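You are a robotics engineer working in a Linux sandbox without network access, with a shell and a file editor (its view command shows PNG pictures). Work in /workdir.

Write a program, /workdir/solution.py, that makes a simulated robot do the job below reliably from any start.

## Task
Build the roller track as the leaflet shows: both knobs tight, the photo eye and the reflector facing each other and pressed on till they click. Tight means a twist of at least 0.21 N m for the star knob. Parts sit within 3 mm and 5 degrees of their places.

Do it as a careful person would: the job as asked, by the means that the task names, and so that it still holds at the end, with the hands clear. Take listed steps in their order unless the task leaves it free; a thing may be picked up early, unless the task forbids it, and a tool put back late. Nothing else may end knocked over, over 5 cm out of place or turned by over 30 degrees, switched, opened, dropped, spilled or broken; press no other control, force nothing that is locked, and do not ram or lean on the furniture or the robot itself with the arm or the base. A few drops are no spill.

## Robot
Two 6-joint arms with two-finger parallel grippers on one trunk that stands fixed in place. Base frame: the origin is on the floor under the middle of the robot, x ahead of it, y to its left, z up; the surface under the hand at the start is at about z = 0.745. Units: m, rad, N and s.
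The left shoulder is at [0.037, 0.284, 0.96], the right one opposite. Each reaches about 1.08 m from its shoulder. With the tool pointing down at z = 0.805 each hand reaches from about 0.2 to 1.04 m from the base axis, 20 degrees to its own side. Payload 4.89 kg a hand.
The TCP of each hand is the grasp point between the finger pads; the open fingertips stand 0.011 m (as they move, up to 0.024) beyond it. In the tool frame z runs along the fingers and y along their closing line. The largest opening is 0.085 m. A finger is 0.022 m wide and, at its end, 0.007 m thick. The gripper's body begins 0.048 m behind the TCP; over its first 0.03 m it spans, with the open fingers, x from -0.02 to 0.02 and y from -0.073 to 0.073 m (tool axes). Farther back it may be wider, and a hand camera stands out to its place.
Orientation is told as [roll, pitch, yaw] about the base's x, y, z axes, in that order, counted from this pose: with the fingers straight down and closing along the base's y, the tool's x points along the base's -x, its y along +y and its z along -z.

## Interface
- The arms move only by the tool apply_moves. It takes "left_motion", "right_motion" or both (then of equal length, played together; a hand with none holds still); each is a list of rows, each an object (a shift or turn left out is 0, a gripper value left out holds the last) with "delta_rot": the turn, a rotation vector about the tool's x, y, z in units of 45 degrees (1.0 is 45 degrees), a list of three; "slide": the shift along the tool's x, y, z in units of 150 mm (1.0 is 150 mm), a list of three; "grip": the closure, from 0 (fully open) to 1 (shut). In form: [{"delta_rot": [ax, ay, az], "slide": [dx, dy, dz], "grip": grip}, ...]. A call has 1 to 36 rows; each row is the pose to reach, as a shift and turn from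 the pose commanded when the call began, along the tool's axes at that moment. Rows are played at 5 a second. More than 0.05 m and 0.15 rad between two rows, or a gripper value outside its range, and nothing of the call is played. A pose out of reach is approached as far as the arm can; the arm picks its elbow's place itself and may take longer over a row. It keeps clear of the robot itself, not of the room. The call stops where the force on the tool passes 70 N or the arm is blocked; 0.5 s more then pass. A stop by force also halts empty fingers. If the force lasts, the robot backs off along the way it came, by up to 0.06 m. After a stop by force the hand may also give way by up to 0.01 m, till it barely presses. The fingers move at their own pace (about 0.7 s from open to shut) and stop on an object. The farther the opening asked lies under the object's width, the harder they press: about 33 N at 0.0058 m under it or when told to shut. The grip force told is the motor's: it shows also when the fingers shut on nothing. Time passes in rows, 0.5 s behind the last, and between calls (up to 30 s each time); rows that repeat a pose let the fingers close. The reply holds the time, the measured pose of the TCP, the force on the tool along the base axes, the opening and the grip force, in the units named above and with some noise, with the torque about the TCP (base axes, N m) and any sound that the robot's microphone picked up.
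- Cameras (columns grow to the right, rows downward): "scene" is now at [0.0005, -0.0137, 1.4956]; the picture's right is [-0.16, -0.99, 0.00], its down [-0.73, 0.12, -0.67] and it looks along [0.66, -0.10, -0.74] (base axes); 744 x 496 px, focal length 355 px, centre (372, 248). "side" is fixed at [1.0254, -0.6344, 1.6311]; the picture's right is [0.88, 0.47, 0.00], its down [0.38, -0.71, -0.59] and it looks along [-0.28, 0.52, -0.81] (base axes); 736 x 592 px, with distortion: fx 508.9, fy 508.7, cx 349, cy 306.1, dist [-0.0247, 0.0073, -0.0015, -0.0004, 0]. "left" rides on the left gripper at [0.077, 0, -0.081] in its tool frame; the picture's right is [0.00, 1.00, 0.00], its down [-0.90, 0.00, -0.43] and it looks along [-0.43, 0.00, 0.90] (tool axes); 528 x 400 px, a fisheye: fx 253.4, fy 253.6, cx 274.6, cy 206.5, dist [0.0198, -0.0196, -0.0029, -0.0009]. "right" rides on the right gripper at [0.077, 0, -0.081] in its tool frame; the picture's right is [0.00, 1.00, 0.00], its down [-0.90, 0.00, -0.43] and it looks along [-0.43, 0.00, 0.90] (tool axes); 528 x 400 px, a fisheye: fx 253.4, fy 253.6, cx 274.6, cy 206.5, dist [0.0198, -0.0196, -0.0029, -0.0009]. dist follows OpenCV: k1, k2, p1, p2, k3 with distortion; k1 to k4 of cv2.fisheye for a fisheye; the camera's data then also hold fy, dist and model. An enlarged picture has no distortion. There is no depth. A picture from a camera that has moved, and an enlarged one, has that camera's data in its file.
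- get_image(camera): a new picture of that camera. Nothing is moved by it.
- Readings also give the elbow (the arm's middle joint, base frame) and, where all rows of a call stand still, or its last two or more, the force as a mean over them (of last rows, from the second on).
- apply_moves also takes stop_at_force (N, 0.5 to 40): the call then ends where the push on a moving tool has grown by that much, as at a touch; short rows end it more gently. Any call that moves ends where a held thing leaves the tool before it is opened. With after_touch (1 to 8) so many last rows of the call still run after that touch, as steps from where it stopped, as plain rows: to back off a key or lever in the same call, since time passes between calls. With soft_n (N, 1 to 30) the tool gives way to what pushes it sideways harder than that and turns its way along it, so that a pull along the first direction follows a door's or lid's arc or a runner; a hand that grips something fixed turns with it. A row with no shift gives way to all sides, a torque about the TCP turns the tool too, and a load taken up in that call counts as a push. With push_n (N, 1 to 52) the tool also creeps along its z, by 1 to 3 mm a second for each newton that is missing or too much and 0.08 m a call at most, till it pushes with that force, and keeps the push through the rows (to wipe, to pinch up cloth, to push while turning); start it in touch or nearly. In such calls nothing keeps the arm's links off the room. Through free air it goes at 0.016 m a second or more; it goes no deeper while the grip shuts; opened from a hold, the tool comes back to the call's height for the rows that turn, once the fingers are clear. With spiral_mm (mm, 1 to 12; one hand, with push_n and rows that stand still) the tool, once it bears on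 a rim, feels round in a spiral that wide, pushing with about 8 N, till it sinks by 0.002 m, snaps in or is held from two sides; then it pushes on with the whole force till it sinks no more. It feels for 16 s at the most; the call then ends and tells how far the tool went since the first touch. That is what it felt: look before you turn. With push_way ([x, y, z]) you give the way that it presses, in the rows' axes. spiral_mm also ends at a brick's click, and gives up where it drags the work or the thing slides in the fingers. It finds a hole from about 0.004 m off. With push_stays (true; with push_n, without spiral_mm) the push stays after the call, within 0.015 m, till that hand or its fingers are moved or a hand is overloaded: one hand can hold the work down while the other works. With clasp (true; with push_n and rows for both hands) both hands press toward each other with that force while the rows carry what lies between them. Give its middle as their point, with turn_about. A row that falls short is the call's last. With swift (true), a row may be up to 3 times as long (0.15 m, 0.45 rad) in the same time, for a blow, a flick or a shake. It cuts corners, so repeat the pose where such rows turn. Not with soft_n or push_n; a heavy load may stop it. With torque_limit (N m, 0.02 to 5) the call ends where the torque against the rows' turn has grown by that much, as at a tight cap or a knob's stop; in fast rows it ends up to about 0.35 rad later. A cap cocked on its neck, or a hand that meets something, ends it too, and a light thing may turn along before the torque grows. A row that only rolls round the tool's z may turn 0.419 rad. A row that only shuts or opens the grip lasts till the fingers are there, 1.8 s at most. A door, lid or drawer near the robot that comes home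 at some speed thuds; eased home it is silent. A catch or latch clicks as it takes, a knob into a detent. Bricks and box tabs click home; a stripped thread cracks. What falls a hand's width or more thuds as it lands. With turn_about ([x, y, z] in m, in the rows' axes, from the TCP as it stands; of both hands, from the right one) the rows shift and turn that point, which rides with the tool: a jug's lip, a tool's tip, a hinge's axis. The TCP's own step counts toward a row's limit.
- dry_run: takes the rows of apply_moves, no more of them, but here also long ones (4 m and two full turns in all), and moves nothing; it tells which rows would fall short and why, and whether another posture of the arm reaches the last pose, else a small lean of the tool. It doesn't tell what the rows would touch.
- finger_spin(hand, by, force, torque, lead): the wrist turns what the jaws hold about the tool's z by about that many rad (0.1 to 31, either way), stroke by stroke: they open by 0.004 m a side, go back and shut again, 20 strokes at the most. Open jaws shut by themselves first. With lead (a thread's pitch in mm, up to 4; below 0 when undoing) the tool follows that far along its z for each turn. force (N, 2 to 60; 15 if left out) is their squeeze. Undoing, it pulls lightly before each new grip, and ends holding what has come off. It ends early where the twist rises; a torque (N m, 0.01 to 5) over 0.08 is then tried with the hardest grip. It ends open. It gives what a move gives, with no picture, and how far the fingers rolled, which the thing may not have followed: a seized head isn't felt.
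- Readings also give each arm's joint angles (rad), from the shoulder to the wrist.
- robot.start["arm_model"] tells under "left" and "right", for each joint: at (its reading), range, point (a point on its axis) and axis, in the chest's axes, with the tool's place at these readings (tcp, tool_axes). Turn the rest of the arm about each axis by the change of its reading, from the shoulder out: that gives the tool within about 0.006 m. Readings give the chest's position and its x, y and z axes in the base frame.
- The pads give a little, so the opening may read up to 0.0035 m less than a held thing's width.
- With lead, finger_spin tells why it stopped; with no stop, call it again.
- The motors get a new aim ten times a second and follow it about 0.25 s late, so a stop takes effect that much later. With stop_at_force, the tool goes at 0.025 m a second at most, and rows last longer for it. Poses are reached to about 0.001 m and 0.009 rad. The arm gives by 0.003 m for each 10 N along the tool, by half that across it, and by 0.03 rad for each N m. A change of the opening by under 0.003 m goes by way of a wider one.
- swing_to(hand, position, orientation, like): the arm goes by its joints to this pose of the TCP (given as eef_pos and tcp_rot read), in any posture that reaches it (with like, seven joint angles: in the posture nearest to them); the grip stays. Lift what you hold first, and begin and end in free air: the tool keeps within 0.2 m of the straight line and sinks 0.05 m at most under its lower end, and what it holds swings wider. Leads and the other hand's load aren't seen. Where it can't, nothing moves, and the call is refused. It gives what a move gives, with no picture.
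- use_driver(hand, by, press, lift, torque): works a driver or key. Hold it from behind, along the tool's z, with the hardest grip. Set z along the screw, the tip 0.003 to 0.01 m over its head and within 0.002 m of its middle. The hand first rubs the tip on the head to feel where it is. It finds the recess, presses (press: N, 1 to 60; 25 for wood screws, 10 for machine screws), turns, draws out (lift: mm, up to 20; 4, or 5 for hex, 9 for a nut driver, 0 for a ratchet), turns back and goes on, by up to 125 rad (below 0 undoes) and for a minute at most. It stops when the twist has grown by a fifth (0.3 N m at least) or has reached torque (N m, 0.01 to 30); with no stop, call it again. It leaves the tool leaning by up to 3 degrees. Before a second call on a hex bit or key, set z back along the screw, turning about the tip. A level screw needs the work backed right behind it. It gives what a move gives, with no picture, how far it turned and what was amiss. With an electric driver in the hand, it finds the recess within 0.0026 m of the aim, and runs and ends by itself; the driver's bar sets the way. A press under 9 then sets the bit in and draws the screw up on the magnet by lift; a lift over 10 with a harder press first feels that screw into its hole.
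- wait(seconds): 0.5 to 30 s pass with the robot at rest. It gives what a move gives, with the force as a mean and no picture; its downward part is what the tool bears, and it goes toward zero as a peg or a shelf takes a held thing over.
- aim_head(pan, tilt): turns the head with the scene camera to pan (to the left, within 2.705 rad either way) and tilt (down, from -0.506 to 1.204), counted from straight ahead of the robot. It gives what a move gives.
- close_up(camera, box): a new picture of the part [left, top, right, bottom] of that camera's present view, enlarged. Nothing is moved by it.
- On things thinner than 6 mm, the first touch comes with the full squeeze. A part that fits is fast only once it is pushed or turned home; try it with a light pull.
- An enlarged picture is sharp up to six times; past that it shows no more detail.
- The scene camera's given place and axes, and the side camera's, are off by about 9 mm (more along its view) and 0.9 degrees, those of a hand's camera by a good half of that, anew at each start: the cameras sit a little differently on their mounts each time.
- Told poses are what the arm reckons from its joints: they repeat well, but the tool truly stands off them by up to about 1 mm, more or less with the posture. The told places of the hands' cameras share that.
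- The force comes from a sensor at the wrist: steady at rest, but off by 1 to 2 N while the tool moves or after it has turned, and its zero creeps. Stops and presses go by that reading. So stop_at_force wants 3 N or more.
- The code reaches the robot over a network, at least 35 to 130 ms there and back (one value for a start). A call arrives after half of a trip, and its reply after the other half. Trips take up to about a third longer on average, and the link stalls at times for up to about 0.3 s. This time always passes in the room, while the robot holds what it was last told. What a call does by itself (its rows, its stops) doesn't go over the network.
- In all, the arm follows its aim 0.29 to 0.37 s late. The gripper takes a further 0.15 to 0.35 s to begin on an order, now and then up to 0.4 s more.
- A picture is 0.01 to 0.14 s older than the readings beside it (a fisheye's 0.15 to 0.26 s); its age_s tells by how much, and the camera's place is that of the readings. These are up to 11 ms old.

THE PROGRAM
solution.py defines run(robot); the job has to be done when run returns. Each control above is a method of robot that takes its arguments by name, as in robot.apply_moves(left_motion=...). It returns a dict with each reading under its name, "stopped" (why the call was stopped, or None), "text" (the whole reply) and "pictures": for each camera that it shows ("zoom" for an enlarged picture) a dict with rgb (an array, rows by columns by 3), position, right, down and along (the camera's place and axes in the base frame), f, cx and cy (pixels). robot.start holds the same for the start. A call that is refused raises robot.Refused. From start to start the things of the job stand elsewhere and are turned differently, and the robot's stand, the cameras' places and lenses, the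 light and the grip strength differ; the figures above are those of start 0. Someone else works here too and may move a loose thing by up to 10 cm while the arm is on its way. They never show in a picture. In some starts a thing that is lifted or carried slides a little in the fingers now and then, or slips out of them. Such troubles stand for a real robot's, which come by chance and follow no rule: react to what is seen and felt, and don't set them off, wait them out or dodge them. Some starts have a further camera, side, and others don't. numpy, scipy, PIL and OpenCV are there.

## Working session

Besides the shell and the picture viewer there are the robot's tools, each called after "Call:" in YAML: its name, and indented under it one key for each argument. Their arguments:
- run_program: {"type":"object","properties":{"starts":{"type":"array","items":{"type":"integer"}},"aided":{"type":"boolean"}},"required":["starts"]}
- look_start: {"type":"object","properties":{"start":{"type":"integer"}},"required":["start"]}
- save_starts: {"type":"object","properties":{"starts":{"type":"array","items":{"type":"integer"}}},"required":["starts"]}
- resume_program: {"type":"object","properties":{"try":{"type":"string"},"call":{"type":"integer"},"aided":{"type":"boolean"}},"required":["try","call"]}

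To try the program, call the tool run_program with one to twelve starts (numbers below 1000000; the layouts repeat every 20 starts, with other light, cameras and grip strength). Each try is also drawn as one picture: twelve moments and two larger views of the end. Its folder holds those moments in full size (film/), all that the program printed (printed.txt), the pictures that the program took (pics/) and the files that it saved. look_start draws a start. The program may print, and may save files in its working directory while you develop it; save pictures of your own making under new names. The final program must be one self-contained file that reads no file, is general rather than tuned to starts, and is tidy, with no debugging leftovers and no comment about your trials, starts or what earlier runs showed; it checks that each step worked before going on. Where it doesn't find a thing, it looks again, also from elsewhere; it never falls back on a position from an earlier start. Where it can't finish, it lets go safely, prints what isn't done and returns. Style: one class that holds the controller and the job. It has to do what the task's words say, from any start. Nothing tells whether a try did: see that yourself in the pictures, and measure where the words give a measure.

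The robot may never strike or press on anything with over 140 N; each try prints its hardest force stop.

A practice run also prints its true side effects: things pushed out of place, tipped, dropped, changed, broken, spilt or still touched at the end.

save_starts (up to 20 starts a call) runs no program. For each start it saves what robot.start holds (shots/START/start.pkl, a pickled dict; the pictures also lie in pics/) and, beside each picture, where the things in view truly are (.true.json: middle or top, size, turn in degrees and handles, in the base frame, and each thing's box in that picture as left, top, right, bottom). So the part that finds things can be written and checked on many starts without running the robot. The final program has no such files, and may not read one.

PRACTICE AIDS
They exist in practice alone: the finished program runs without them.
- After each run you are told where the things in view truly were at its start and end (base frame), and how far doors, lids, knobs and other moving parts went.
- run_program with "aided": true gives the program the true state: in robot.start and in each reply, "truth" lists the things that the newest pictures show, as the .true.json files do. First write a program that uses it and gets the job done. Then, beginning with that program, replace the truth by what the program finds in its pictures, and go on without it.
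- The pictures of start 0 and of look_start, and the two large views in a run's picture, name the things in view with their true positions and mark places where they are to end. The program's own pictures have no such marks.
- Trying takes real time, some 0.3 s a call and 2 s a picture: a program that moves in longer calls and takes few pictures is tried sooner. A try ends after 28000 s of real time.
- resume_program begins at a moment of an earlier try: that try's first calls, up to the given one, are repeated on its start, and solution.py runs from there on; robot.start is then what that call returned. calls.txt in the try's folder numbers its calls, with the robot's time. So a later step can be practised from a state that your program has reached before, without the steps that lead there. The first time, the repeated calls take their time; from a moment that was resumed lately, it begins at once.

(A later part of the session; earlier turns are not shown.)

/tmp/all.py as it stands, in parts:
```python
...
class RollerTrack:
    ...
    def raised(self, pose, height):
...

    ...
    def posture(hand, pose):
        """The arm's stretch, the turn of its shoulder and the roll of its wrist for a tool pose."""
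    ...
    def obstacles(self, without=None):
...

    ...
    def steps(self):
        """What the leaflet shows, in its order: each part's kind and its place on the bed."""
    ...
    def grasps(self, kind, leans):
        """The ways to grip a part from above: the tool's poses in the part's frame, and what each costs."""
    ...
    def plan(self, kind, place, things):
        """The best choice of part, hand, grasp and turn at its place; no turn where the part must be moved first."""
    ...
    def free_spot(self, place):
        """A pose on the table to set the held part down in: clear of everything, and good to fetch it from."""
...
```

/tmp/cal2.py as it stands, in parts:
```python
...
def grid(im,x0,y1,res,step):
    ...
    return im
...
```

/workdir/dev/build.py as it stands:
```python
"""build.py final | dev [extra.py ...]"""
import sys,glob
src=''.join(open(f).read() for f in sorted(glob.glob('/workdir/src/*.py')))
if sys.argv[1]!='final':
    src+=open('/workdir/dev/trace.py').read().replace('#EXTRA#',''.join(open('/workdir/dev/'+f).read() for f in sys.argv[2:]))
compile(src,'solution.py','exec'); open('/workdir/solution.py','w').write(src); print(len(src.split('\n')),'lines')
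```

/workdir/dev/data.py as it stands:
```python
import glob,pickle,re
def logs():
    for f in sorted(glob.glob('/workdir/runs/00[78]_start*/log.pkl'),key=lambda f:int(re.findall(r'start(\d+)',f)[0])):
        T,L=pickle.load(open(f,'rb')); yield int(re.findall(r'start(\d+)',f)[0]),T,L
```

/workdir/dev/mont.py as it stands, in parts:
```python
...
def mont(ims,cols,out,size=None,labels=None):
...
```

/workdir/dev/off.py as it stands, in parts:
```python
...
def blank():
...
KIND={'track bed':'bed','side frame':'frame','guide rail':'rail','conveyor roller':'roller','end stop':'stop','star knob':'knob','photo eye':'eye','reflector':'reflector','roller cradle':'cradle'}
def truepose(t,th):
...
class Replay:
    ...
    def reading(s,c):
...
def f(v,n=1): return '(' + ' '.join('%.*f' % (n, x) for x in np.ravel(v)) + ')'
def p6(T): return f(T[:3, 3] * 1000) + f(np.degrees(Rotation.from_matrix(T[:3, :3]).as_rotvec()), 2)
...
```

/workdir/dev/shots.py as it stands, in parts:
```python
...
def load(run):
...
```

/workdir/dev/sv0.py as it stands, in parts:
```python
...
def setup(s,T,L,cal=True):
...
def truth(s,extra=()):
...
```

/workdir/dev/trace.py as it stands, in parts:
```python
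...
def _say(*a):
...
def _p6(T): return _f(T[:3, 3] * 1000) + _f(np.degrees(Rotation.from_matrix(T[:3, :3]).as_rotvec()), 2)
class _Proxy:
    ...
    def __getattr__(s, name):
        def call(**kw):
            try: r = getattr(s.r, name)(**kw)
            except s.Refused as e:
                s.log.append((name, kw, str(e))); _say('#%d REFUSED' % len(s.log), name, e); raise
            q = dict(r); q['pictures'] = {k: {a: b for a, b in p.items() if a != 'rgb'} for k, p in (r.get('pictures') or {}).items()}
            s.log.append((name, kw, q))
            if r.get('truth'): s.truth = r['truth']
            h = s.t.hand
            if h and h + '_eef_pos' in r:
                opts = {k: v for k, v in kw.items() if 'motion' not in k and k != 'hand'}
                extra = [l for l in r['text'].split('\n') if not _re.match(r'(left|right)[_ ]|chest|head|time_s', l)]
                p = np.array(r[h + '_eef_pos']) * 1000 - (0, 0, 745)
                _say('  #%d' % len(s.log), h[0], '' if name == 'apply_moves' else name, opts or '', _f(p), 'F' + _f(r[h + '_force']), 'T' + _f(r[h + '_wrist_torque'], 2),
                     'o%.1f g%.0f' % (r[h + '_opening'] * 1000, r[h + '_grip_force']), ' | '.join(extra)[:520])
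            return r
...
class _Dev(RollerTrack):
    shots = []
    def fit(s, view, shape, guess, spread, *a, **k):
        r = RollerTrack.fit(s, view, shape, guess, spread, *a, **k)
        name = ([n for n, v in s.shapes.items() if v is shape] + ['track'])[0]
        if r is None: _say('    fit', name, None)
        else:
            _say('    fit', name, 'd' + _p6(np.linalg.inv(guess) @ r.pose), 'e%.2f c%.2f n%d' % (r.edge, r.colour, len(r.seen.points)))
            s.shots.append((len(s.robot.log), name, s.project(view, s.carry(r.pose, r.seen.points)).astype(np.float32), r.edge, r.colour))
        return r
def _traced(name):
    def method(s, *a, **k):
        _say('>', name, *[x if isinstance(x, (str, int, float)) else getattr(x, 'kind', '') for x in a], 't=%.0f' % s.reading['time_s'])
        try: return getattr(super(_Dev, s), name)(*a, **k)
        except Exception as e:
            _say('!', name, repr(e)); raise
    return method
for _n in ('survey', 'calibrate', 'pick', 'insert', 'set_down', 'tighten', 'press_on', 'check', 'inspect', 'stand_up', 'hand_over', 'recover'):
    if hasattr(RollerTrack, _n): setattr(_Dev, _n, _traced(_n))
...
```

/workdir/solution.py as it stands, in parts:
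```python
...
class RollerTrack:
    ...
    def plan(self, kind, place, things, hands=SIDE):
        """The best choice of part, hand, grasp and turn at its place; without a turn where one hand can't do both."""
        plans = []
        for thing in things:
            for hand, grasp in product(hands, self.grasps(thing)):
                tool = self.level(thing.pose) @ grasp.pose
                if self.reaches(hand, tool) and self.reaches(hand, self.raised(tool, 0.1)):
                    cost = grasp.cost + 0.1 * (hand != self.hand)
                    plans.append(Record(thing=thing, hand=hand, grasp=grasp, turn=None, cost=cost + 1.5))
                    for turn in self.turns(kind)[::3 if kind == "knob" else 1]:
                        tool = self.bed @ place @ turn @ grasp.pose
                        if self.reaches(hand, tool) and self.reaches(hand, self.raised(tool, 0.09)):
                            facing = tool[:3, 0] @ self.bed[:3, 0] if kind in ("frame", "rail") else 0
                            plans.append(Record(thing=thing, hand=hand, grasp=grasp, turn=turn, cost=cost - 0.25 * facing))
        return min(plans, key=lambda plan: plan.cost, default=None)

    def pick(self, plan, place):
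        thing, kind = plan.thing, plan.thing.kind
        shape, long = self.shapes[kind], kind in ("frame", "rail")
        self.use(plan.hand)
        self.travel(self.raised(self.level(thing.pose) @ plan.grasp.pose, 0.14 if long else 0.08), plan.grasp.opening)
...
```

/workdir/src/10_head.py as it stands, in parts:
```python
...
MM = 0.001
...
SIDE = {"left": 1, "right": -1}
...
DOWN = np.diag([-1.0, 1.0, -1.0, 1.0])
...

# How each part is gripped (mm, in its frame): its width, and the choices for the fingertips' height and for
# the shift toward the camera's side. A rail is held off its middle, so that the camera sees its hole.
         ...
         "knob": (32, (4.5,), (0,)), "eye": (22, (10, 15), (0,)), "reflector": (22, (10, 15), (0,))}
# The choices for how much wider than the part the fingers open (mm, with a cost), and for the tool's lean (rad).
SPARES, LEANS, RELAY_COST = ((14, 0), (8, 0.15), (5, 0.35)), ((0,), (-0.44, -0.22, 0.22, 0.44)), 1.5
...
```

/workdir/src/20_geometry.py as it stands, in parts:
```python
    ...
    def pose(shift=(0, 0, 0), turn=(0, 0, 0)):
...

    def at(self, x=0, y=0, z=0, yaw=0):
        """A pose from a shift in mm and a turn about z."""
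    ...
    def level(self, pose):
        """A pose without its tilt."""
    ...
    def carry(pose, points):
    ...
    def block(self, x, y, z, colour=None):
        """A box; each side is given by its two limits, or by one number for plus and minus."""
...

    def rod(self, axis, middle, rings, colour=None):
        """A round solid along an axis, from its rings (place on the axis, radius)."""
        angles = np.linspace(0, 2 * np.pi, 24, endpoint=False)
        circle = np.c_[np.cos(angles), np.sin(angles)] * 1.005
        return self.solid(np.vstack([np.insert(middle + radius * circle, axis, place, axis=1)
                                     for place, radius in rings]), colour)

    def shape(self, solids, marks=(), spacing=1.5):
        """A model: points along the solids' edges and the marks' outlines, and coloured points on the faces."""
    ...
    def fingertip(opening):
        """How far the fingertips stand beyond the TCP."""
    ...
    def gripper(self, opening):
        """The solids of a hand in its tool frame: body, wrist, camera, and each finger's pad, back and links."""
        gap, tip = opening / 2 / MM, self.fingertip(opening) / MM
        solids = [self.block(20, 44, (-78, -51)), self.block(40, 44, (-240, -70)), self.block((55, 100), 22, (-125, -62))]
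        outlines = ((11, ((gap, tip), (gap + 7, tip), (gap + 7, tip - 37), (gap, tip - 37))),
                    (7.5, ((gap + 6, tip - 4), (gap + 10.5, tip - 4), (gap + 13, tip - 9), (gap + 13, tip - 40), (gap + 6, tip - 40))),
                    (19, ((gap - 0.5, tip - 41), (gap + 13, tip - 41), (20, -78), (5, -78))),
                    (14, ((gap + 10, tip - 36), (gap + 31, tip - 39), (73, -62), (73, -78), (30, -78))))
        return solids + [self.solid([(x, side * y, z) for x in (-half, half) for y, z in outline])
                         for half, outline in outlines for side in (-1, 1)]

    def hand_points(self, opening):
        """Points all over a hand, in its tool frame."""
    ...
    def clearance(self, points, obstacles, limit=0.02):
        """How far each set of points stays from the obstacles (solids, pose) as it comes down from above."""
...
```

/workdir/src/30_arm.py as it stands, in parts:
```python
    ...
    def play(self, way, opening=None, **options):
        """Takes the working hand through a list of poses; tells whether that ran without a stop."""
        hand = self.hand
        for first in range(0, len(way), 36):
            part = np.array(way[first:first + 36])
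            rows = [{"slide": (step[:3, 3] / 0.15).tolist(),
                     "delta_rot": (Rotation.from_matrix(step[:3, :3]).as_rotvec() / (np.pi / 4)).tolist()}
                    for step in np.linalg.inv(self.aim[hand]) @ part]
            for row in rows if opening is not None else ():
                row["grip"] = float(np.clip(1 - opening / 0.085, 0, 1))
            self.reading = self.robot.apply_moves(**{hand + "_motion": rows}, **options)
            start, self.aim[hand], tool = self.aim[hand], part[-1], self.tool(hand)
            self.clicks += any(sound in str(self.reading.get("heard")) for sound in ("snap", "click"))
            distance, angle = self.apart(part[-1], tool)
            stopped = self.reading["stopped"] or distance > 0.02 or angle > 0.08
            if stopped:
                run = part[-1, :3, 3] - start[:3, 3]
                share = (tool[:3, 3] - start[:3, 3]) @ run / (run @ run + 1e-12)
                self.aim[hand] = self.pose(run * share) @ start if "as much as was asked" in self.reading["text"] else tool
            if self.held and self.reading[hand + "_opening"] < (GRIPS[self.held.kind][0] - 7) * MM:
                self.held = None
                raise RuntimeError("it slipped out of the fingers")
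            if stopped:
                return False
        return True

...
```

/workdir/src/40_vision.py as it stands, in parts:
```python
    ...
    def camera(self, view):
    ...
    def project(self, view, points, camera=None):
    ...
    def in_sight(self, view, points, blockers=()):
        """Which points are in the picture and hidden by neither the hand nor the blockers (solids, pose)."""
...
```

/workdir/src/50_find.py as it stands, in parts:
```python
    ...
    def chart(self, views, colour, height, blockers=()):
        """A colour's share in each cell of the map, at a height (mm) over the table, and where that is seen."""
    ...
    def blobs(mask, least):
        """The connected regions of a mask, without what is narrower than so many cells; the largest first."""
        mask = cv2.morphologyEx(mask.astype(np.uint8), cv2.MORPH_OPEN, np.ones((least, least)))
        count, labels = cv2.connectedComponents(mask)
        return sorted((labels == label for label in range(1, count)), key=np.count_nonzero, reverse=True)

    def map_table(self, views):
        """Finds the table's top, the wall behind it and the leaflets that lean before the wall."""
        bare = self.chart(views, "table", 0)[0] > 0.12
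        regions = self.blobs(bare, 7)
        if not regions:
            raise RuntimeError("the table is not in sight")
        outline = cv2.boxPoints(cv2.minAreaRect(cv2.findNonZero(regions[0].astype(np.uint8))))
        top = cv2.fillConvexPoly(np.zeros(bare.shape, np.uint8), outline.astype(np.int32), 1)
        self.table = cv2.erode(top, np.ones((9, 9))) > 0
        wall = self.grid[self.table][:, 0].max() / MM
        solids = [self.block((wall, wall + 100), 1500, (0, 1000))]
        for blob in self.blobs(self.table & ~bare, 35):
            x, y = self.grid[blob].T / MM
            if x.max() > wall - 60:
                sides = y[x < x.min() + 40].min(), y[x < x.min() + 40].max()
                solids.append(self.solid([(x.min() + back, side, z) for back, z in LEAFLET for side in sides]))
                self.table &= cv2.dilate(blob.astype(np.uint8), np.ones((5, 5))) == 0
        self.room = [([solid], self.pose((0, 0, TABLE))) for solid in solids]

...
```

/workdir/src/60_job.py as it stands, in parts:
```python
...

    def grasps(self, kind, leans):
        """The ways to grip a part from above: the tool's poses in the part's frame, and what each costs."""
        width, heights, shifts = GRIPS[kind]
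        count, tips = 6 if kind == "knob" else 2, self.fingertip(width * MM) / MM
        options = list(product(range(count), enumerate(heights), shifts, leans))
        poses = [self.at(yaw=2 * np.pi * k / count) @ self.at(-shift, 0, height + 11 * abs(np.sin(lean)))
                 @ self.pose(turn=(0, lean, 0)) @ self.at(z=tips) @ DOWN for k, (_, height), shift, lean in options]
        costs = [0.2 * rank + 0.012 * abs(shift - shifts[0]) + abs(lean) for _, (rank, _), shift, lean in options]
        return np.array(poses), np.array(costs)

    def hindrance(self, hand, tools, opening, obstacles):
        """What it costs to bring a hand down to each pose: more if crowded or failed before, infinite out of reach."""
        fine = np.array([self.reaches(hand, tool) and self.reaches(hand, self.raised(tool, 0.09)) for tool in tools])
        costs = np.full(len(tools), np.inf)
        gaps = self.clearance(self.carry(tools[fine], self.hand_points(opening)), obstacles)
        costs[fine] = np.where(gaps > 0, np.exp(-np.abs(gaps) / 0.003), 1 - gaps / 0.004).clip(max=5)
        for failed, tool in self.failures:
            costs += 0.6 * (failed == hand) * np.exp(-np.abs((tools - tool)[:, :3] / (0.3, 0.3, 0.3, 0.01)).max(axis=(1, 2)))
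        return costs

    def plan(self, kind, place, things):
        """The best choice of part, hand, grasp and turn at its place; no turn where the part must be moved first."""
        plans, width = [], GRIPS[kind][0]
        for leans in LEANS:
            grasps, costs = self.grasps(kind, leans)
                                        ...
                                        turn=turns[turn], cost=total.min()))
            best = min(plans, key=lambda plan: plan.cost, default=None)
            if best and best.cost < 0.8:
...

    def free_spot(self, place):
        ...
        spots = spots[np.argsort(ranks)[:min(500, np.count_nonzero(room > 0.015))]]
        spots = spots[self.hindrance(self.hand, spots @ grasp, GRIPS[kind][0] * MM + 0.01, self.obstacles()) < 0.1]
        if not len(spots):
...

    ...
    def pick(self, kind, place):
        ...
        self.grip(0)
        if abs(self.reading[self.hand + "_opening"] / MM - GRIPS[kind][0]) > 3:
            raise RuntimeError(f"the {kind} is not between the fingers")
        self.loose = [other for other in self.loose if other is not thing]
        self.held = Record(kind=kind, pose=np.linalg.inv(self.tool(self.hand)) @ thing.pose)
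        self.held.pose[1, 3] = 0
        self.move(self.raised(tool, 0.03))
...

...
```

View /tmp/m.png

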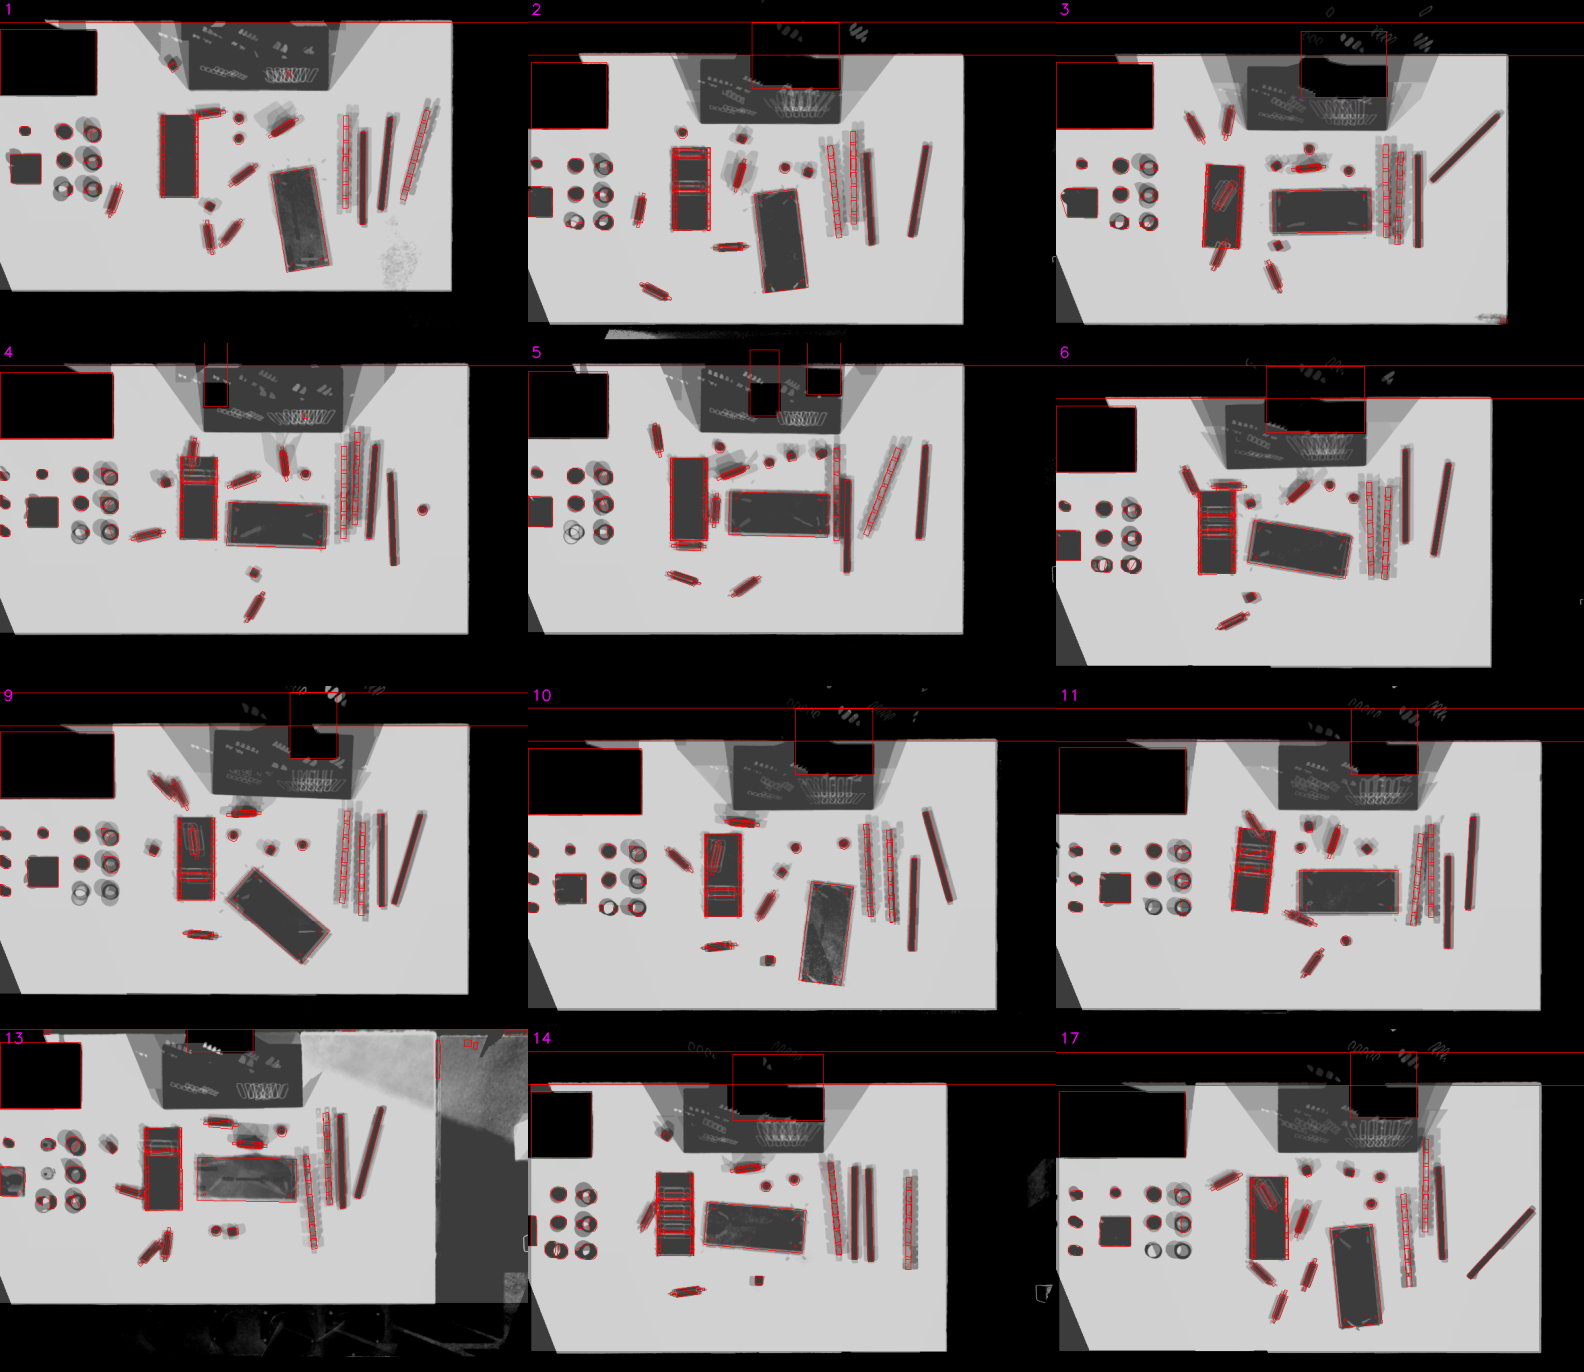

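```bash
cd /workdir && python3 - <<'E'
p='/workdir/src/50_find.py'; s=open(p).read()
s=s.replace('''        bare = self.chart(views, "table", 0)[0] > 0.12
        regions = self.blobs(bare, 7)
        if not regions:
            raise RuntimeError("the table is not in sight")
        outline = cv2.boxPoints(cv2.minAreaRect(cv2.findNonZero(regions[0].astype(np.uint8))))
''','''        share = self.chart(views, "table", 0)[0]
        sure = self.blobs(share > 0.6, 5)
        if not sure:
            raise RuntimeError("the table is not in sight")
        bare = self.blobs(share > 0.12, 4)[0]
        outline = cv2.boxPoints(cv2.minAreaRect(cv2.findNonZero(sure[0].astype(np.uint8))))
''')
s=s.replace('''        return sorted((labels == label for label in range(1, count)), key=np.count_nonzero, reverse=True)''','''        return [labels == label + 1 for label in np.argsort(-np.bincount(labels.ravel(), minlength=count)[1:])[:40]]''').replace("cv2.connectedComponents(mask)","cv2.connectedComponents(mask, connectivity=4)")
open(p,'w').write(s)
E
OMP_NUM_THREADS=1 OPENBLAS_NUM_THREADS=1 python3 /tmp/a.py
cat > dev/plans.py <<'E'
exec(open('/workdir/dev/sv0.py').read())
from multiprocessing import Pool
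def one(s):
    t=blank(); T=truth(s); t0=time.time()
    if os.path.exists(f'/tmp/sv{s}.pkl'): t.mount,t.bed,t.loose,t.room,t.clutter,t.table=pickle.load(open(f'/tmp/sv{s}.pkl','rb'))
    else:
        t.bed=[truepose(t,th) for th in T if th['name']=='track bed'][0]; t.table=np.ones(t.grid.shape[:2],bool)
        t.loose=[Record(kind=KIND[th['name']],pose=truepose(t,th)) for th in T if KIND.get(th['name'],'bed')!='bed']
    out=[]; t.hand='right'
    for kind,place in t.steps():
        for k in range(3):
            p=t.plan(kind,place,[x for x in t.loose if x.kind==kind])
            if p is None: out.append(kind[:3]+':NONE'); break
            t.hand=p.hand; t.loose=[x for x in t.loose if x is not p.thing]
            lean=np.degrees(np.arccos(-p.grasp[2,2].clip(-1,1)))
            out.append(p.hand[0]+('%.1f'%p.cost)+('^%.0f'%lean if lean>1 else '')+('R' if p.turn is None else ''))
            if p.turn is not None: break
            t.held=Record(kind=kind,pose=np.linalg.inv(p.grasp)); t.loose.append(Record(kind=kind,pose=t.free_spot(place))); t.held=None
        t.built.append((kind,place))
    return '%2d %s %.0fs'%(s,' '.join(out),time.time()-t0)
for l in Pool(2).imap(one,range(20)): print(l)
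E
OMP_NUM_THREADS=1 OPENBLAS_NUM_THREADS=1 python3 dev/plans.py
```

```text
 0 r-0.2 r-0.2 r0.1 l0.3 l0.2 l0.3 l0.3 l0.0 r0.0 r-0.1 r0.1 r0.1 r0.0 l0.1 4s
 1 l-0.1 r-0.1 r0.0 r0.2 r0.2 l0.3 l0.2 l0.0 l-0.1 r0.0 r0.1 r0.1 r0.0 l5.3^13 6s
 2 r-0.2 r-0.1 r0.0 l0.3 l0.3 l0.4 l0.6^25 l0.0 l-0.1 r0.0 r0.1 l0.2 l0.1 l0.0 7s
 3 r-0.0 r-0.2 r0.0 l0.3 l0.3 l0.4 l0.4 l0.0 l-0.1 r0.0 r0.1 r0.1 r0.0 r0.3 7s
 4 r0.3 r-0.2 r0.0 r0.2 l0.3 l0.4 l0.4 l0.0 r0.0 r-0.1 r0.1 r0.1 l0.1 l0.0 6s
 5 r-0.2 r0.3 r0.0 r0.2 l0.3 l0.5 l1.1 l0.0 l-0.1 r0.0 r0.1 l0.2 r0.1 r0.0 9s
 6 r-0.2 r-0.2 l0.1 l0.2 l0.3 l0.4 l0.6 l0.0 l-0.1 r0.0 r0.1 r0.1 r0.0 r0.0 6s
 7 r-0.2 r-0.2 l0.1 l0.3 l0.4 l0.5 l1.1 l0.0 l-0.1 r0.0 r0.1 r0.1 l0.1 l0.0 7s
 8 r-0.2 r-0.2 r0.0 r0.2 r0.2 r0.3 r0.3 r0.0 r-0.1 r-0.1 r0.1 r0.1 r0.0 r0.1 6s
 9 r-0.2 r-0.2 r0.0 r0.3 r0.5 l0.6 l0.2 l0.0 r0.0 r-0.1 r0.1 r0.1 l0.1 l0.1 6s
10 r-0.2 r-0.2 r0.0 r0.2 l0.3 l0.3 l1.3 l0.0 l-0.1 r0.0 r0.1 r0.1 r0.0 r0.0 10s
11 r-0.1 r-0.2 r0.0 r0.3 r0.3 l0.5 l2.1^25 l0.0 l-0.1 r0.0 r0.1 r0.1 r0.0 r0.0 12s
12 r-0.2 r-0.2 r0.0 l0.3 l0.3 l0.4 l0.4^13 l0.0 l-0.1 r0.0 r0.1 r0.1 l0.1 l0.1 5s
13 r-0.2 r-0.1 l0.1 l0.2 l0.3 l0.2 l0.4 l0.0 r0.0 r-0.1 r0.1 r0.1 r0.0 l0.1 6s
14 r-0.2 r-0.2 l0.1 l0.3 l0.3 l0.4 l0.8 l0.0 l-0.1 l-0.1 l0.1 l0.1 l0.3^13 l0.0 6s
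15 r-0.2 r-0.2 r0.1 r0.3 r0.3 r0.3 l0.3 l0.0 l-0.1 r0.0 r0.1 r0.1 r0.0 l0.1 6s
16 r-0.2 r-0.2 r0.0 r0.2 r0.3 r0.3 l0.3 l0.0 r0.0 r-0.1 r0.1 r0.1 r0.0 r0.0 5s
17 r-0.2 r-0.1 r0.0 r0.2 r0.2 l0.3 l0.5 l0.0 r0.0 r-0.1 r0.1 r0.1 r0.0 r0.0 6s
18 r-0.2 r-0.1 r0.0 r0.2 r0.3 l0.3 l0.5 l0.0 r0.0 r-0.1 r0.1 r0.1 r0.0 l0.1 5s
19 r-0.2 r-0.2 r0.0 r0.3 r0.3 l0.3 l0.2 l0.0 l-0.1 r0.0 r0.1 r0.1 r0.0 r0.3 5s
```

View /tmp/m.png

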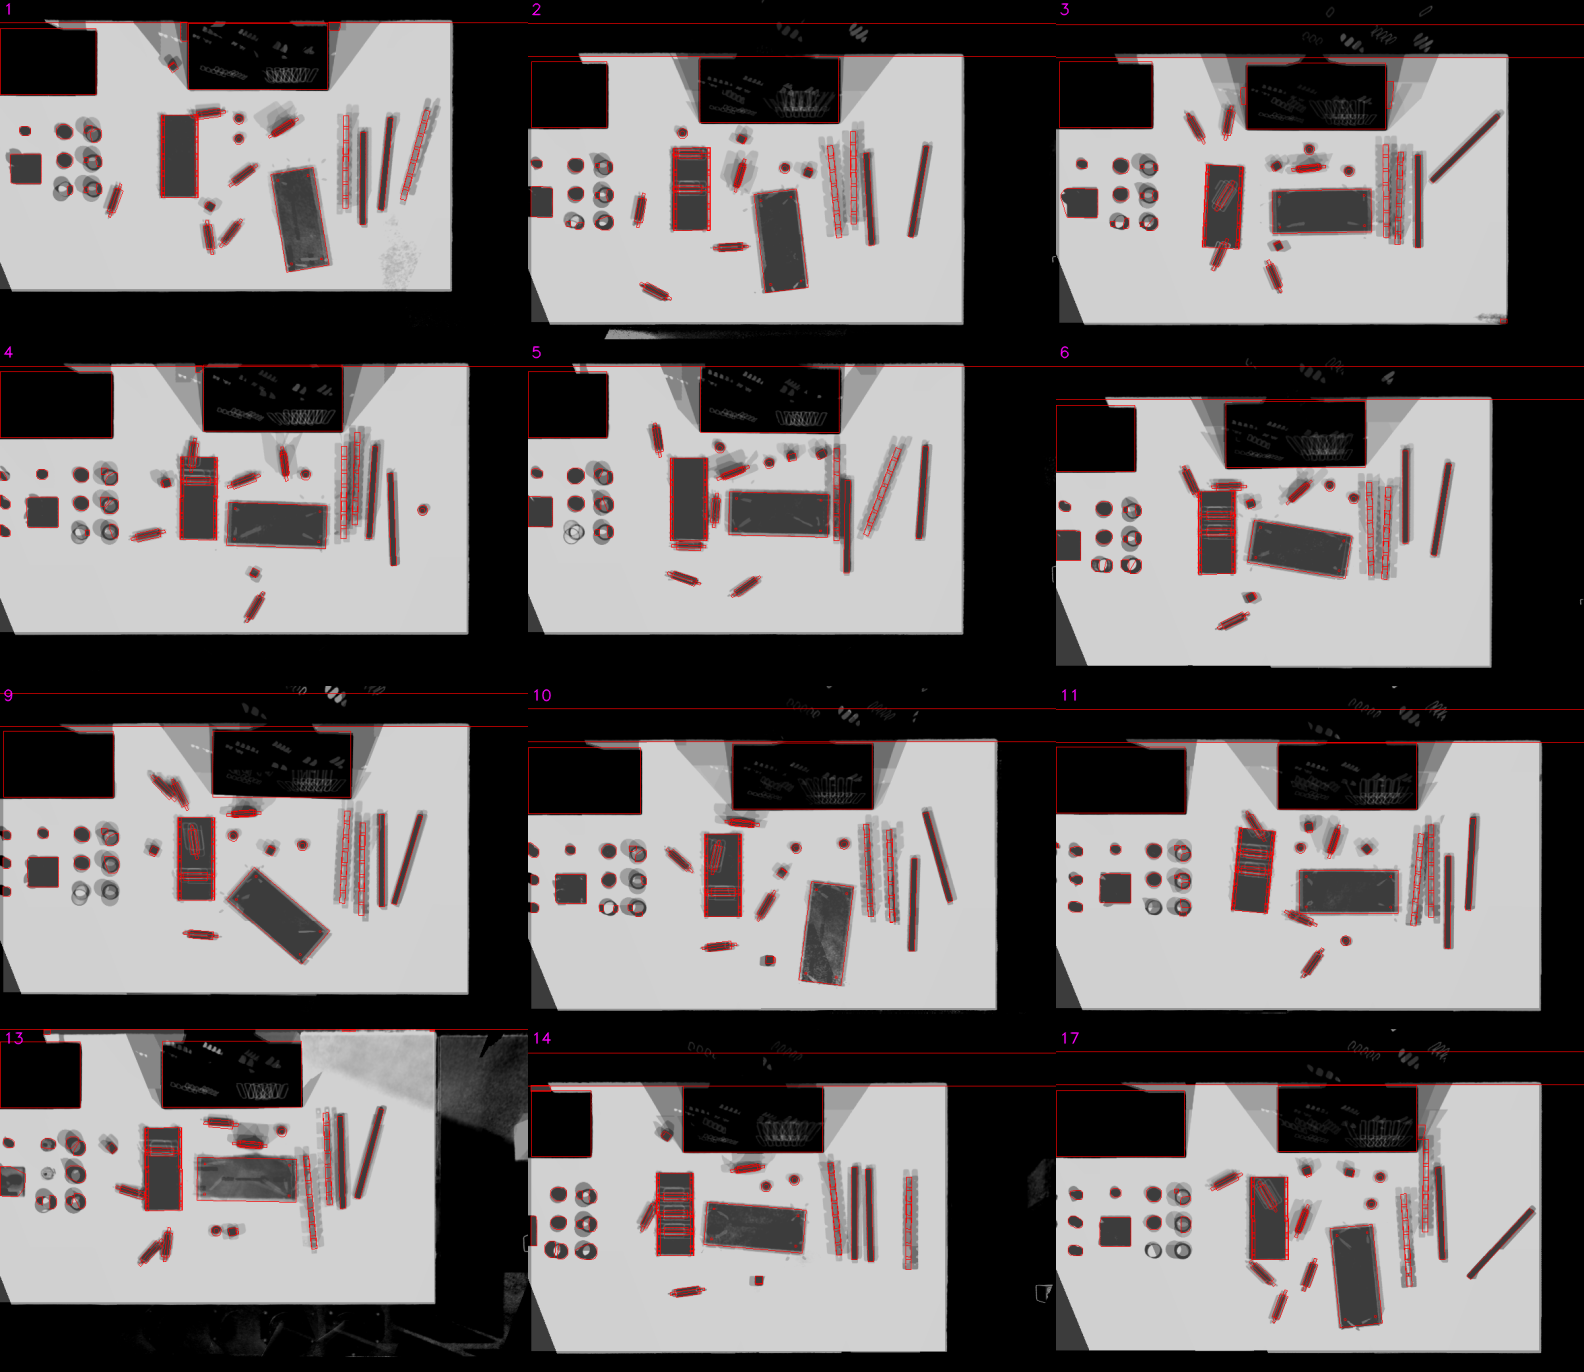

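```bash
cd /workdir && cat > /tmp/b.py <<'E'
exec(open('/workdir/dev/sv0.py').read())
t=blank(); t.mount,t.bed,t.loose,t.room,t.clutter,t.table=pickle.load(open('/tmp/sv1.pkl','rb'))
th=[x for x in t.loose if x.kind=='reflector'][0]; print(p6(th.pose),[f(np.r_[o[0][0].corners.min(0),o[0][0].corners.max(0)]*1000,0) for o in t.room])
G,C=t.grasps('reflector',(-.6,-.44,-.22,0,.22,.44,.6))
for g in G[[i for i in range(len(G)) if (i//7)%2==1]]:
    tool=th.pose@g; pts=t.carry(tool,t.hand_points(.03)); gaps=t.clearance(pts[:,None],t.obstacles(th))
    print(f(tool[:3,2],2),f(tool[:3,0],2),f(t.posture('left',tool),3),f(t.posture('left',t.raised(tool,.09))[0],3),round(gaps.min()*1000),f(t.hand_points(.03)[gaps.argmin()]*1000,0))
for s in (5,10,11):
    t.mount,t.bed,t.loose,t.room,t.clutter,t.table=pickle.load(open(f'/tmp/sv{s}.pkl','rb'))
    G,C=t.grasps('roller',(0,))
    R=[x for x in t.loose if x.kind=='roller']; t.loose=[x for x in t.loose if x.kind=='cradle']
    for th in R:
        g=t.clearance(t.carry(t.level(th.pose)@G,t.hand_points(.029)),t.obstacles(th))
        if g.max()<.004: print(s,p6(th.pose),(g*1000).round().reshape(2,3,7)[0].tolist())
E
python3 /tmp/b.py; python3 - <<'E'
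exec(open('/workdir/dev/sv0.py').read())
ims=[]
for s,T,L in logs():
    if s in (1,5,10,11):
        t,V=setup(s,T,L,False); t.mount,t.bed,t.loose,t.room,t.clutter,t.table=pickle.load(open(f'/tmp/sv{s}.pkl','rb'))
        k='reflector' if s==1 else 'roller'
        G,C=t.grasps(k,(0,)); R=[x for x in t.loose if x.kind==k]; t.loose=[x for x in t.loose if x.kind=='cradle']
        th=min(R,key=lambda th:t.clearance(t.carry(t.level(th.pose)@G,t.hand_points(.029)),t.obstacles(th)).max())
        for v in sorted([v for v in V if t.in_sight(v,th.pose[None,:3,3]).all()],key=lambda v:np.linalg.norm(t.camera(v)[:3,3]-th.pose[:3,3]))[:2]:
            c=t.project(v,th.pose[None,:3,3])[0]; ims.append(cv2.warpAffine(v.tone,np.array([[2.5,0,190-2.5*c[0]],[0,2.5,190-2.5*c[1]]]),(380,380),flags=cv2.INTER_CUBIC).clip(0,255).astype(np.uint8))
mont(ims,4,'/tmp/m.png')
E
```

```text
(955.1 275.0 745.0)(-0.02 -0.01 37.15) ['(1090 -1500 0 1190 1500 1000)', '(888 -194 0 1088 228 270)', '(872 508 0 1072 798 270)']
(0.45 0.34 -0.83) (-0.66 -0.50 -0.56) (0.710 -0.129 0.682) (0.713) -26 (-7 -66 -50)
(0.34 0.26 -0.90) (-0.72 -0.55 -0.43) (0.727 -0.097 0.696) (0.734) -27 (-7 -73 -62)
(0.17 0.13 -0.98) (-0.78 -0.59 -0.22) (0.760 -0.054 0.690) (0.771) -27 (7 -73 -66)
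(0.00 -0.00 -1.00) (-0.80 -0.60 -0.00) (0.799 -0.012 0.661) (0.812) -20 (14 -73 -62)
(-0.17 -0.13 -0.98) (-0.78 -0.59 0.22) (0.844 0.026 0.611) (0.857) -8 (14 -73 -62)
(-0.34 -0.26 -0.90) (-0.72 -0.55 0.43) (0.890 0.059 0.545) (0.903) -10 (-40 -44 -240)
(-0.45 -0.34 -0.83) (-0.66 -0.50 0.56) (0.924 0.079 0.486) (0.935) -37 (-40 -44 -240)
(-0.45 -0.34 -0.83) (0.66 0.50 -0.56) (0.924 0.079 -2.655) (0.935) -37 (40 44 -240)
(-0.34 -0.26 -0.90) (0.72 0.55 -0.43) (0.890 0.059 -2.597) (0.903) -10 (40 44 -240)
(-0.17 -0.13 -0.98) (0.78 0.59 -0.22) (0.844 0.026 -2.530) (0.857) -8 (-14 73 -62)
(0.00 -0.00 -1.00) (0.80 0.60 0.00) (0.799 -0.012 -2.481) (0.812) -20 (-14 73 -62)
(0.17 0.13 -0.98) (0.78 0.59 0.22) (0.760 -0.054 -2.451) (0.771) -27 (-7 73 -66)
(0.34 0.26 -0.90) (0.72 0.55 0.43) (0.727 -0.097 -2.445) (0.734) -27 (7 73 -62)
(0.45 0.34 -0.83) (0.66 0.50 0.56) (0.710 -0.129 -2.459) (0.713) -26 (7 66 -50)
5 (652.8 231.9 760.2)(-5.76 0.41 174.60) [[0.0, -1.0, 1.0, -1.0, 1.0, -2.0, 1.0], [1.0, -1.0, 2.0, -0.0, 2.0, -2.0, 1.0], [3.0, -1.0, 3.0, -0.0, 2.0, -1.0, 1.0]]
10 (640.3 230.9 760.1)(-3.45 0.44 167.98) [[-2.0, -3.0, -1.0, -3.0, 0.0, -4.0, 1.0], [-1.0, -2.0, -1.0, -3.0, 1.0, -4.0, 2.0], [-1.0, -2.0, -1.0, -2.0, 2.0, -2.0, 3.0]]
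11 (455.9 57.9 758.6)(1.00 -1.61 66.82) [[-8.0, -8.0, -7.0, -8.0, -5.0, -2.0, -3.0], [-6.0, -7.0, -5.0, -6.0, -4.0, -2.0, -2.0], [-6.0, -7.0, -5.0, -6.0, -3.0, -2.0, -1.0]]
```

View /tmp/m.png

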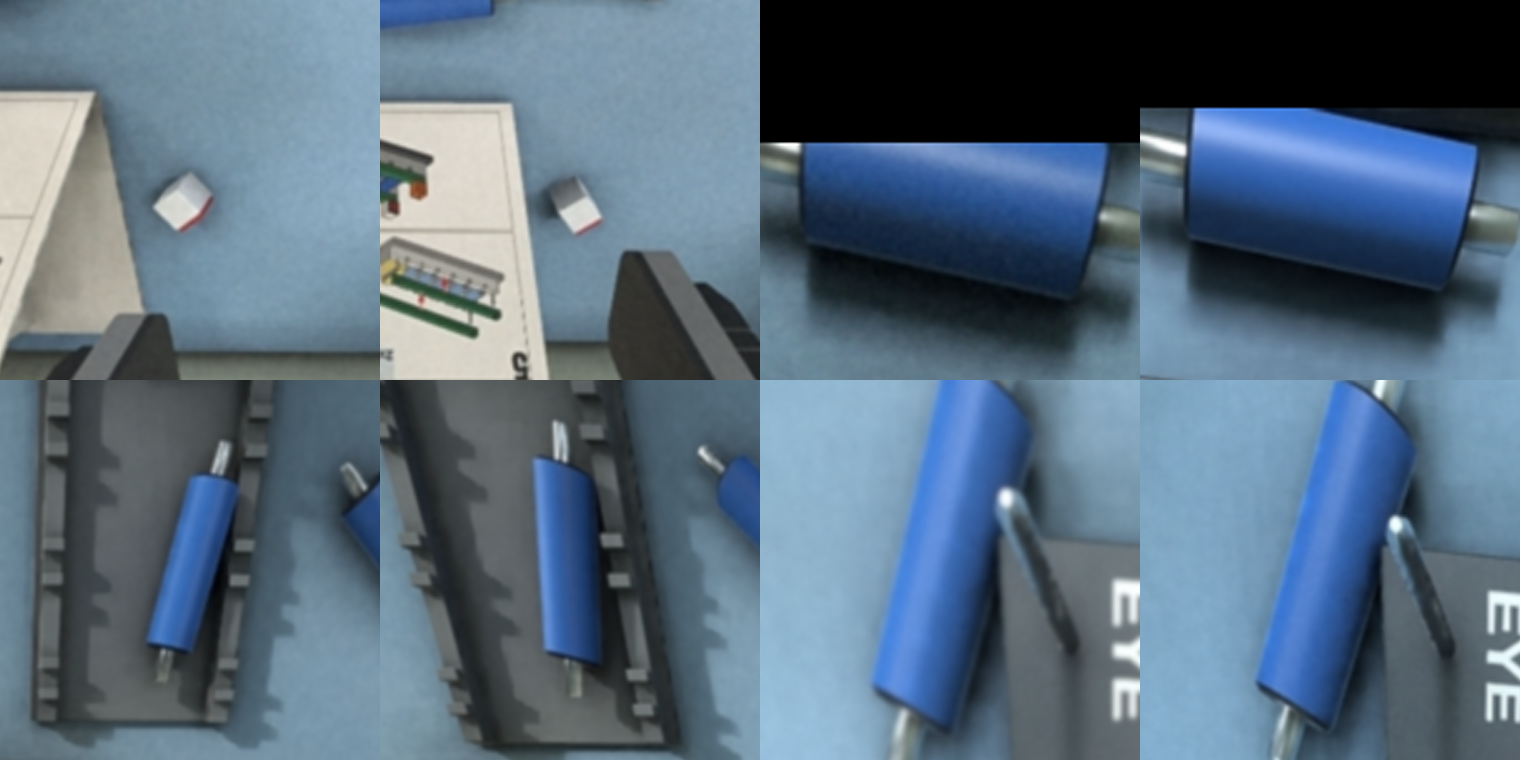

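```bash
cd /workdir && python3 - <<'E'
p='/workdir/src/10_head.py'; s=open(p).read()
a=s.index('# How each part is gripped'); b=s.index('# The choices for how much')
s=s[:a]+'''# The choices for gripping each part (mm, in its frame): the ways across it (turn in degrees, width, and where the
# middle of that width lies on x), the fingertips' heights, and the shifts toward the camera's side.
# A rail is held off its middle, so that the camera sees its hole.
GRIPS = {"frame": ([(0, 16, 0)], (14, 20, 25), (0, -7, 7)),
         "rail": ([(0, 16, 0)], (5.5, 8), (42, 30, 54)),
         "roller": ([(0, 24, 0)], (-8, -5, -3), (0, -8, 8, -16, 16, -24, 24, -32, 32)),
         "stop": ([(0, 20, 0)], (30, 35), (0, -8, 8, -16, 16)),
         "knob": ([(0, 32, 0), (60, 32, 0), (120, 32, 0)], (4.5,), (0,)),
         "eye": ([(0, 22, 0), (90, 27, 2.5)], (10, 15), (0,)),
         "reflector": ([(0, 22, 0), (90, 25, 1.5)], (10, 15), (0,))}
'''+s[b:]
open(p,'w').write(s)
p='/workdir/src/60_job.py'; s=open(p).read()
a=s.index('    def grasps('); b=s.index('    def hindrance(')
s=s[:a]+'''    def grasps(self, kind, way, leans):
        """The tool's poses in a part's frame for one way of gripping it from above, and what each costs."""
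        (turn, width, middle), (ways, heights, shifts) = way, GRIPS[kind]
        options = list(product((0, 180), enumerate(heights), shifts, leans))
        poses = [self.at(middle, yaw=np.radians(turn + flip)) @ self.at(-shift, 0, height + 11 * abs(np.sin(lean)))
                 @ self.pose(turn=(0, lean, 0)) @ self.at(z=self.fingertip(width * MM) / MM) @ DOWN
                 for flip, (_, height), shift, lean in options]
        costs = [0.2 * rank + 0.012 * abs(shift - shifts[0]) + abs(lean) + 0.1 * (width - ways[0][1])
                 for _, (rank, _), shift, lean in options]
        return np.array(poses), np.array(costs)

'''+s[b:]
a=s.index('        plans, width = [], GRIPS'); b=s.index('            best = min(plans')
s=s[:a]+'''        plans = []
        for leans in LEANS:
            for way, hand in product(GRIPS[kind][0], SIDE):
                (grasps, costs), width = self.grasps(kind, way, leans), way[1] * MM
                turns, placing = [None], [np.full(len(grasps), RELAY_COST)]
                for turn in self.turns(kind) if kind != "knob" or leans == LEANS[0] else ():
                    tools = self.bed @ place @ turn @ grasps
                    facing = tools[:, :3, 0] @ self.bed[:3, 0] * (kind in ("frame", "rail"))
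                    hindrance = self.hindrance(hand, tools, width + 4 * MM, self.obstacles())
                    placing.append(np.where(hindrance < 1, hindrance / 2, 2 * hindrance) - facing / 4)
                    turns.append(turn)
                for thing, (spare, extra) in product(things, SPARES):
                    tools, opening = self.level(thing.pose) @ grasps, width + spare * MM
                    total = self.hindrance(hand, tools, opening, self.obstacles(thing)) + placing + costs + extra
                    turn, grasp = np.unravel_index(total.argmin(), total.shape)
                    plans.append(Record(thing=thing, hand=hand, grasp=grasps[grasp], width=width, opening=opening,
                                        turn=turns[turn], cost=total.min() + 0.1 * (hand != self.hand)))
'''+s[b:]
s=s.replace('''np.where(gaps > 0, np.exp(-np.abs(gaps) / 0.003), 1 - gaps / 0.004).clip(max=5)''','''np.where(gaps > 0, np.exp(-np.abs(gaps) / 0.003), 1 - gaps / 0.001)''')
s=s.replace('GRIPS[kind][0] * MM + 0.01','self.held.width + 0.01')
s=s.replace('''abs(self.reading[self.hand + "_opening"] / MM - GRIPS[kind][0]) > 3:''','''abs(self.reading[self.hand + "_opening"] - plan.width) > 3 * MM:''')
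s=s.replace('''Record(kind=kind, pose=np.linalg.inv(self.tool(self.hand)) @ thing.pose)
        self.held.pose[1, 3] = 0''','''Record(kind=kind, width=plan.width, pose=np.linalg.inv(self.tool(self.hand)) @ thing.pose)
        self.held.pose[1, 3] = np.linalg.inv(plan.grasp)[1, 3]''')
open(p,'w').write(s)
p='/workdir/src/30_arm.py'; s=open(p).read()
s=s.replace('(GRIPS[self.held.kind][0] - 7) * MM','self.held.width - 7 * MM')
open(p,'w').write(s)
p='/workdir/src/20_geometry.py'; s=open(p).read()
s=s.replace('(gap + 31, tip - 39), (73, -62), (73, -78), (30, -78))','(gap + 31, tip - 39), (knuckle, -62), (knuckle, -78), (30, -78))')
s=s.replace('''        solids = [self.block(20, 44, (-78, -51)), self.block(40, 44, (-240, -70)), self.block((55, 100), 22, (-125, -62))]''','''        knuckle = 65 + gap / 5
        solids = [self.block(20, 44, (-78, -51)), self.rod(2, (0, 0), ((-240, 44), (-70, 44)), sides=8),
                  self.block((55, 100), 22, (-125, -62))]''')
s=s.replace('def rod(self, axis, middle, rings, colour=None):','def rod(self, axis, middle, rings, colour=None, sides=24):').replace('np.linspace(0, 2 * np.pi, 24, endpoint=False)','np.linspace(0, 2 * np.pi, sides, endpoint=False)')
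open(p,'w').write(s)
p='/workdir/dev/plans.py'; s=open(p).read()
s=s.replace("Record(kind=kind,pose=np.linalg.inv(p.grasp))","Record(kind=kind,width=p.width,pose=np.linalg.inv(p.grasp))")
open(p,'w').write(s)
E
OMP_NUM_THREADS=1 OPENBLAS_NUM_THREADS=1 python3 dev/plans.py | awk '/[lr][1-9]|R|\^|NONE/'
```

```text
 1 l-0.1 r-0.1 r0.0 r0.2 r0.2 l0.3 l0.2 l0.0 l-0.1 r0.0 r0.1 r0.1 r0.0 l0.7^13 8s
 2 r-0.2 r-0.1 r0.0 l0.3 l0.3 l0.4 l0.6^25 l0.0 l-0.1 r0.0 r0.1 l0.2 l0.1 l0.0 10s
 5 r-0.2 r0.3 r0.0 r0.2 l0.3 l0.5 l1.1 l0.0 l-0.1 r0.0 r0.1 l0.2 r0.1 r0.0 13s
 7 r-0.2 r-0.2 l0.1 l0.3 l0.4 l0.5 l1.1 l0.0 l-0.1 r0.0 r0.1 r0.1 l0.1 l0.0 10s
10 r-0.2 r-0.2 r0.0 r0.2 l0.3 l0.3 l1.3 l0.0 l-0.1 r0.0 r0.1 r0.1 r0.0 r0.0 13s
11 r-0.1 r-0.2 r0.0 r0.3 r0.3 l0.5 l2.2R l0.2 l0.0 l-0.1 r0.0 r0.1 r0.1 r0.0 r0.0 20s
12 r-0.2 r-0.2 r0.0 l0.3 l0.3 l0.4 l0.4^13 l0.0 l-0.1 r0.0 r0.1 r0.1 l0.1 l0.0 7s
```

```bash
cd /workdir && python3 - <<'E'
p='/workdir/dev/trace.py'; s=open(p).read()
s=s.replace('''        try: return getattr(super(_Dev, s), name)(*a, **k)
''','''        try:
            r = getattr(super(_Dev, s), name)(*a, **k)
            if name == 'insert': _say('< LEFT', s.held.kind, '%.1f' % r)
            if name == 'survey':
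                _say('< bed', _p6(s.bed), [_p6(np.linalg.inv(s.told_mount) @ s.mount[h]) for h in SIDE])
                for t in s.loose: _say('<   ', t.kind, _p6(t.pose))
            return r
''')
s=s.replace('''    def fit(s, view,''','''    quiet = False
    def find(s, *a, **k):
        s.quiet = True
        try: return super().find(*a, **k)
        finally: s.quiet = False
    def plan(s, kind, *a):
        p = super().plan(kind, *a)
        if p: _say('plan', kind, p.hand, _p6(p.thing.pose), _p6(p.grasp), 'o%.0f c%.2f' % (p.opening * 1000, p.cost), 'RELAY' if p.turn is None else '')
        return p
    def fit(s, view,''')
s=s.replace('''        if r is None: _say(''','''        if s.quiet: return r
        if r is None: _say(''').replace("'e%.2f c%.2f n%d' % (r.edge, r.colour, len(r.seen.points))","'e%.2f c%.2f m%.2f n%d' % (r.edge, r.colour, r.merit, len(r.seen.points))")
s=s.replace("'stand_up', 'hand_over', 'recover'","'stand_up', 'hand_over', 'recover', 'build'")
s=s.replace("' | '.join(extra)[:520])","' | '.join(extra).replace(\"the force on the tool changed by as much as was asked; the commanded pose now lies on the row's line, as far along as the tool got\", 'FORCE')[:400])")
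open(p,'w').write(s)
E
python3 dev/build.py dev
```

```text
1081 lines
```

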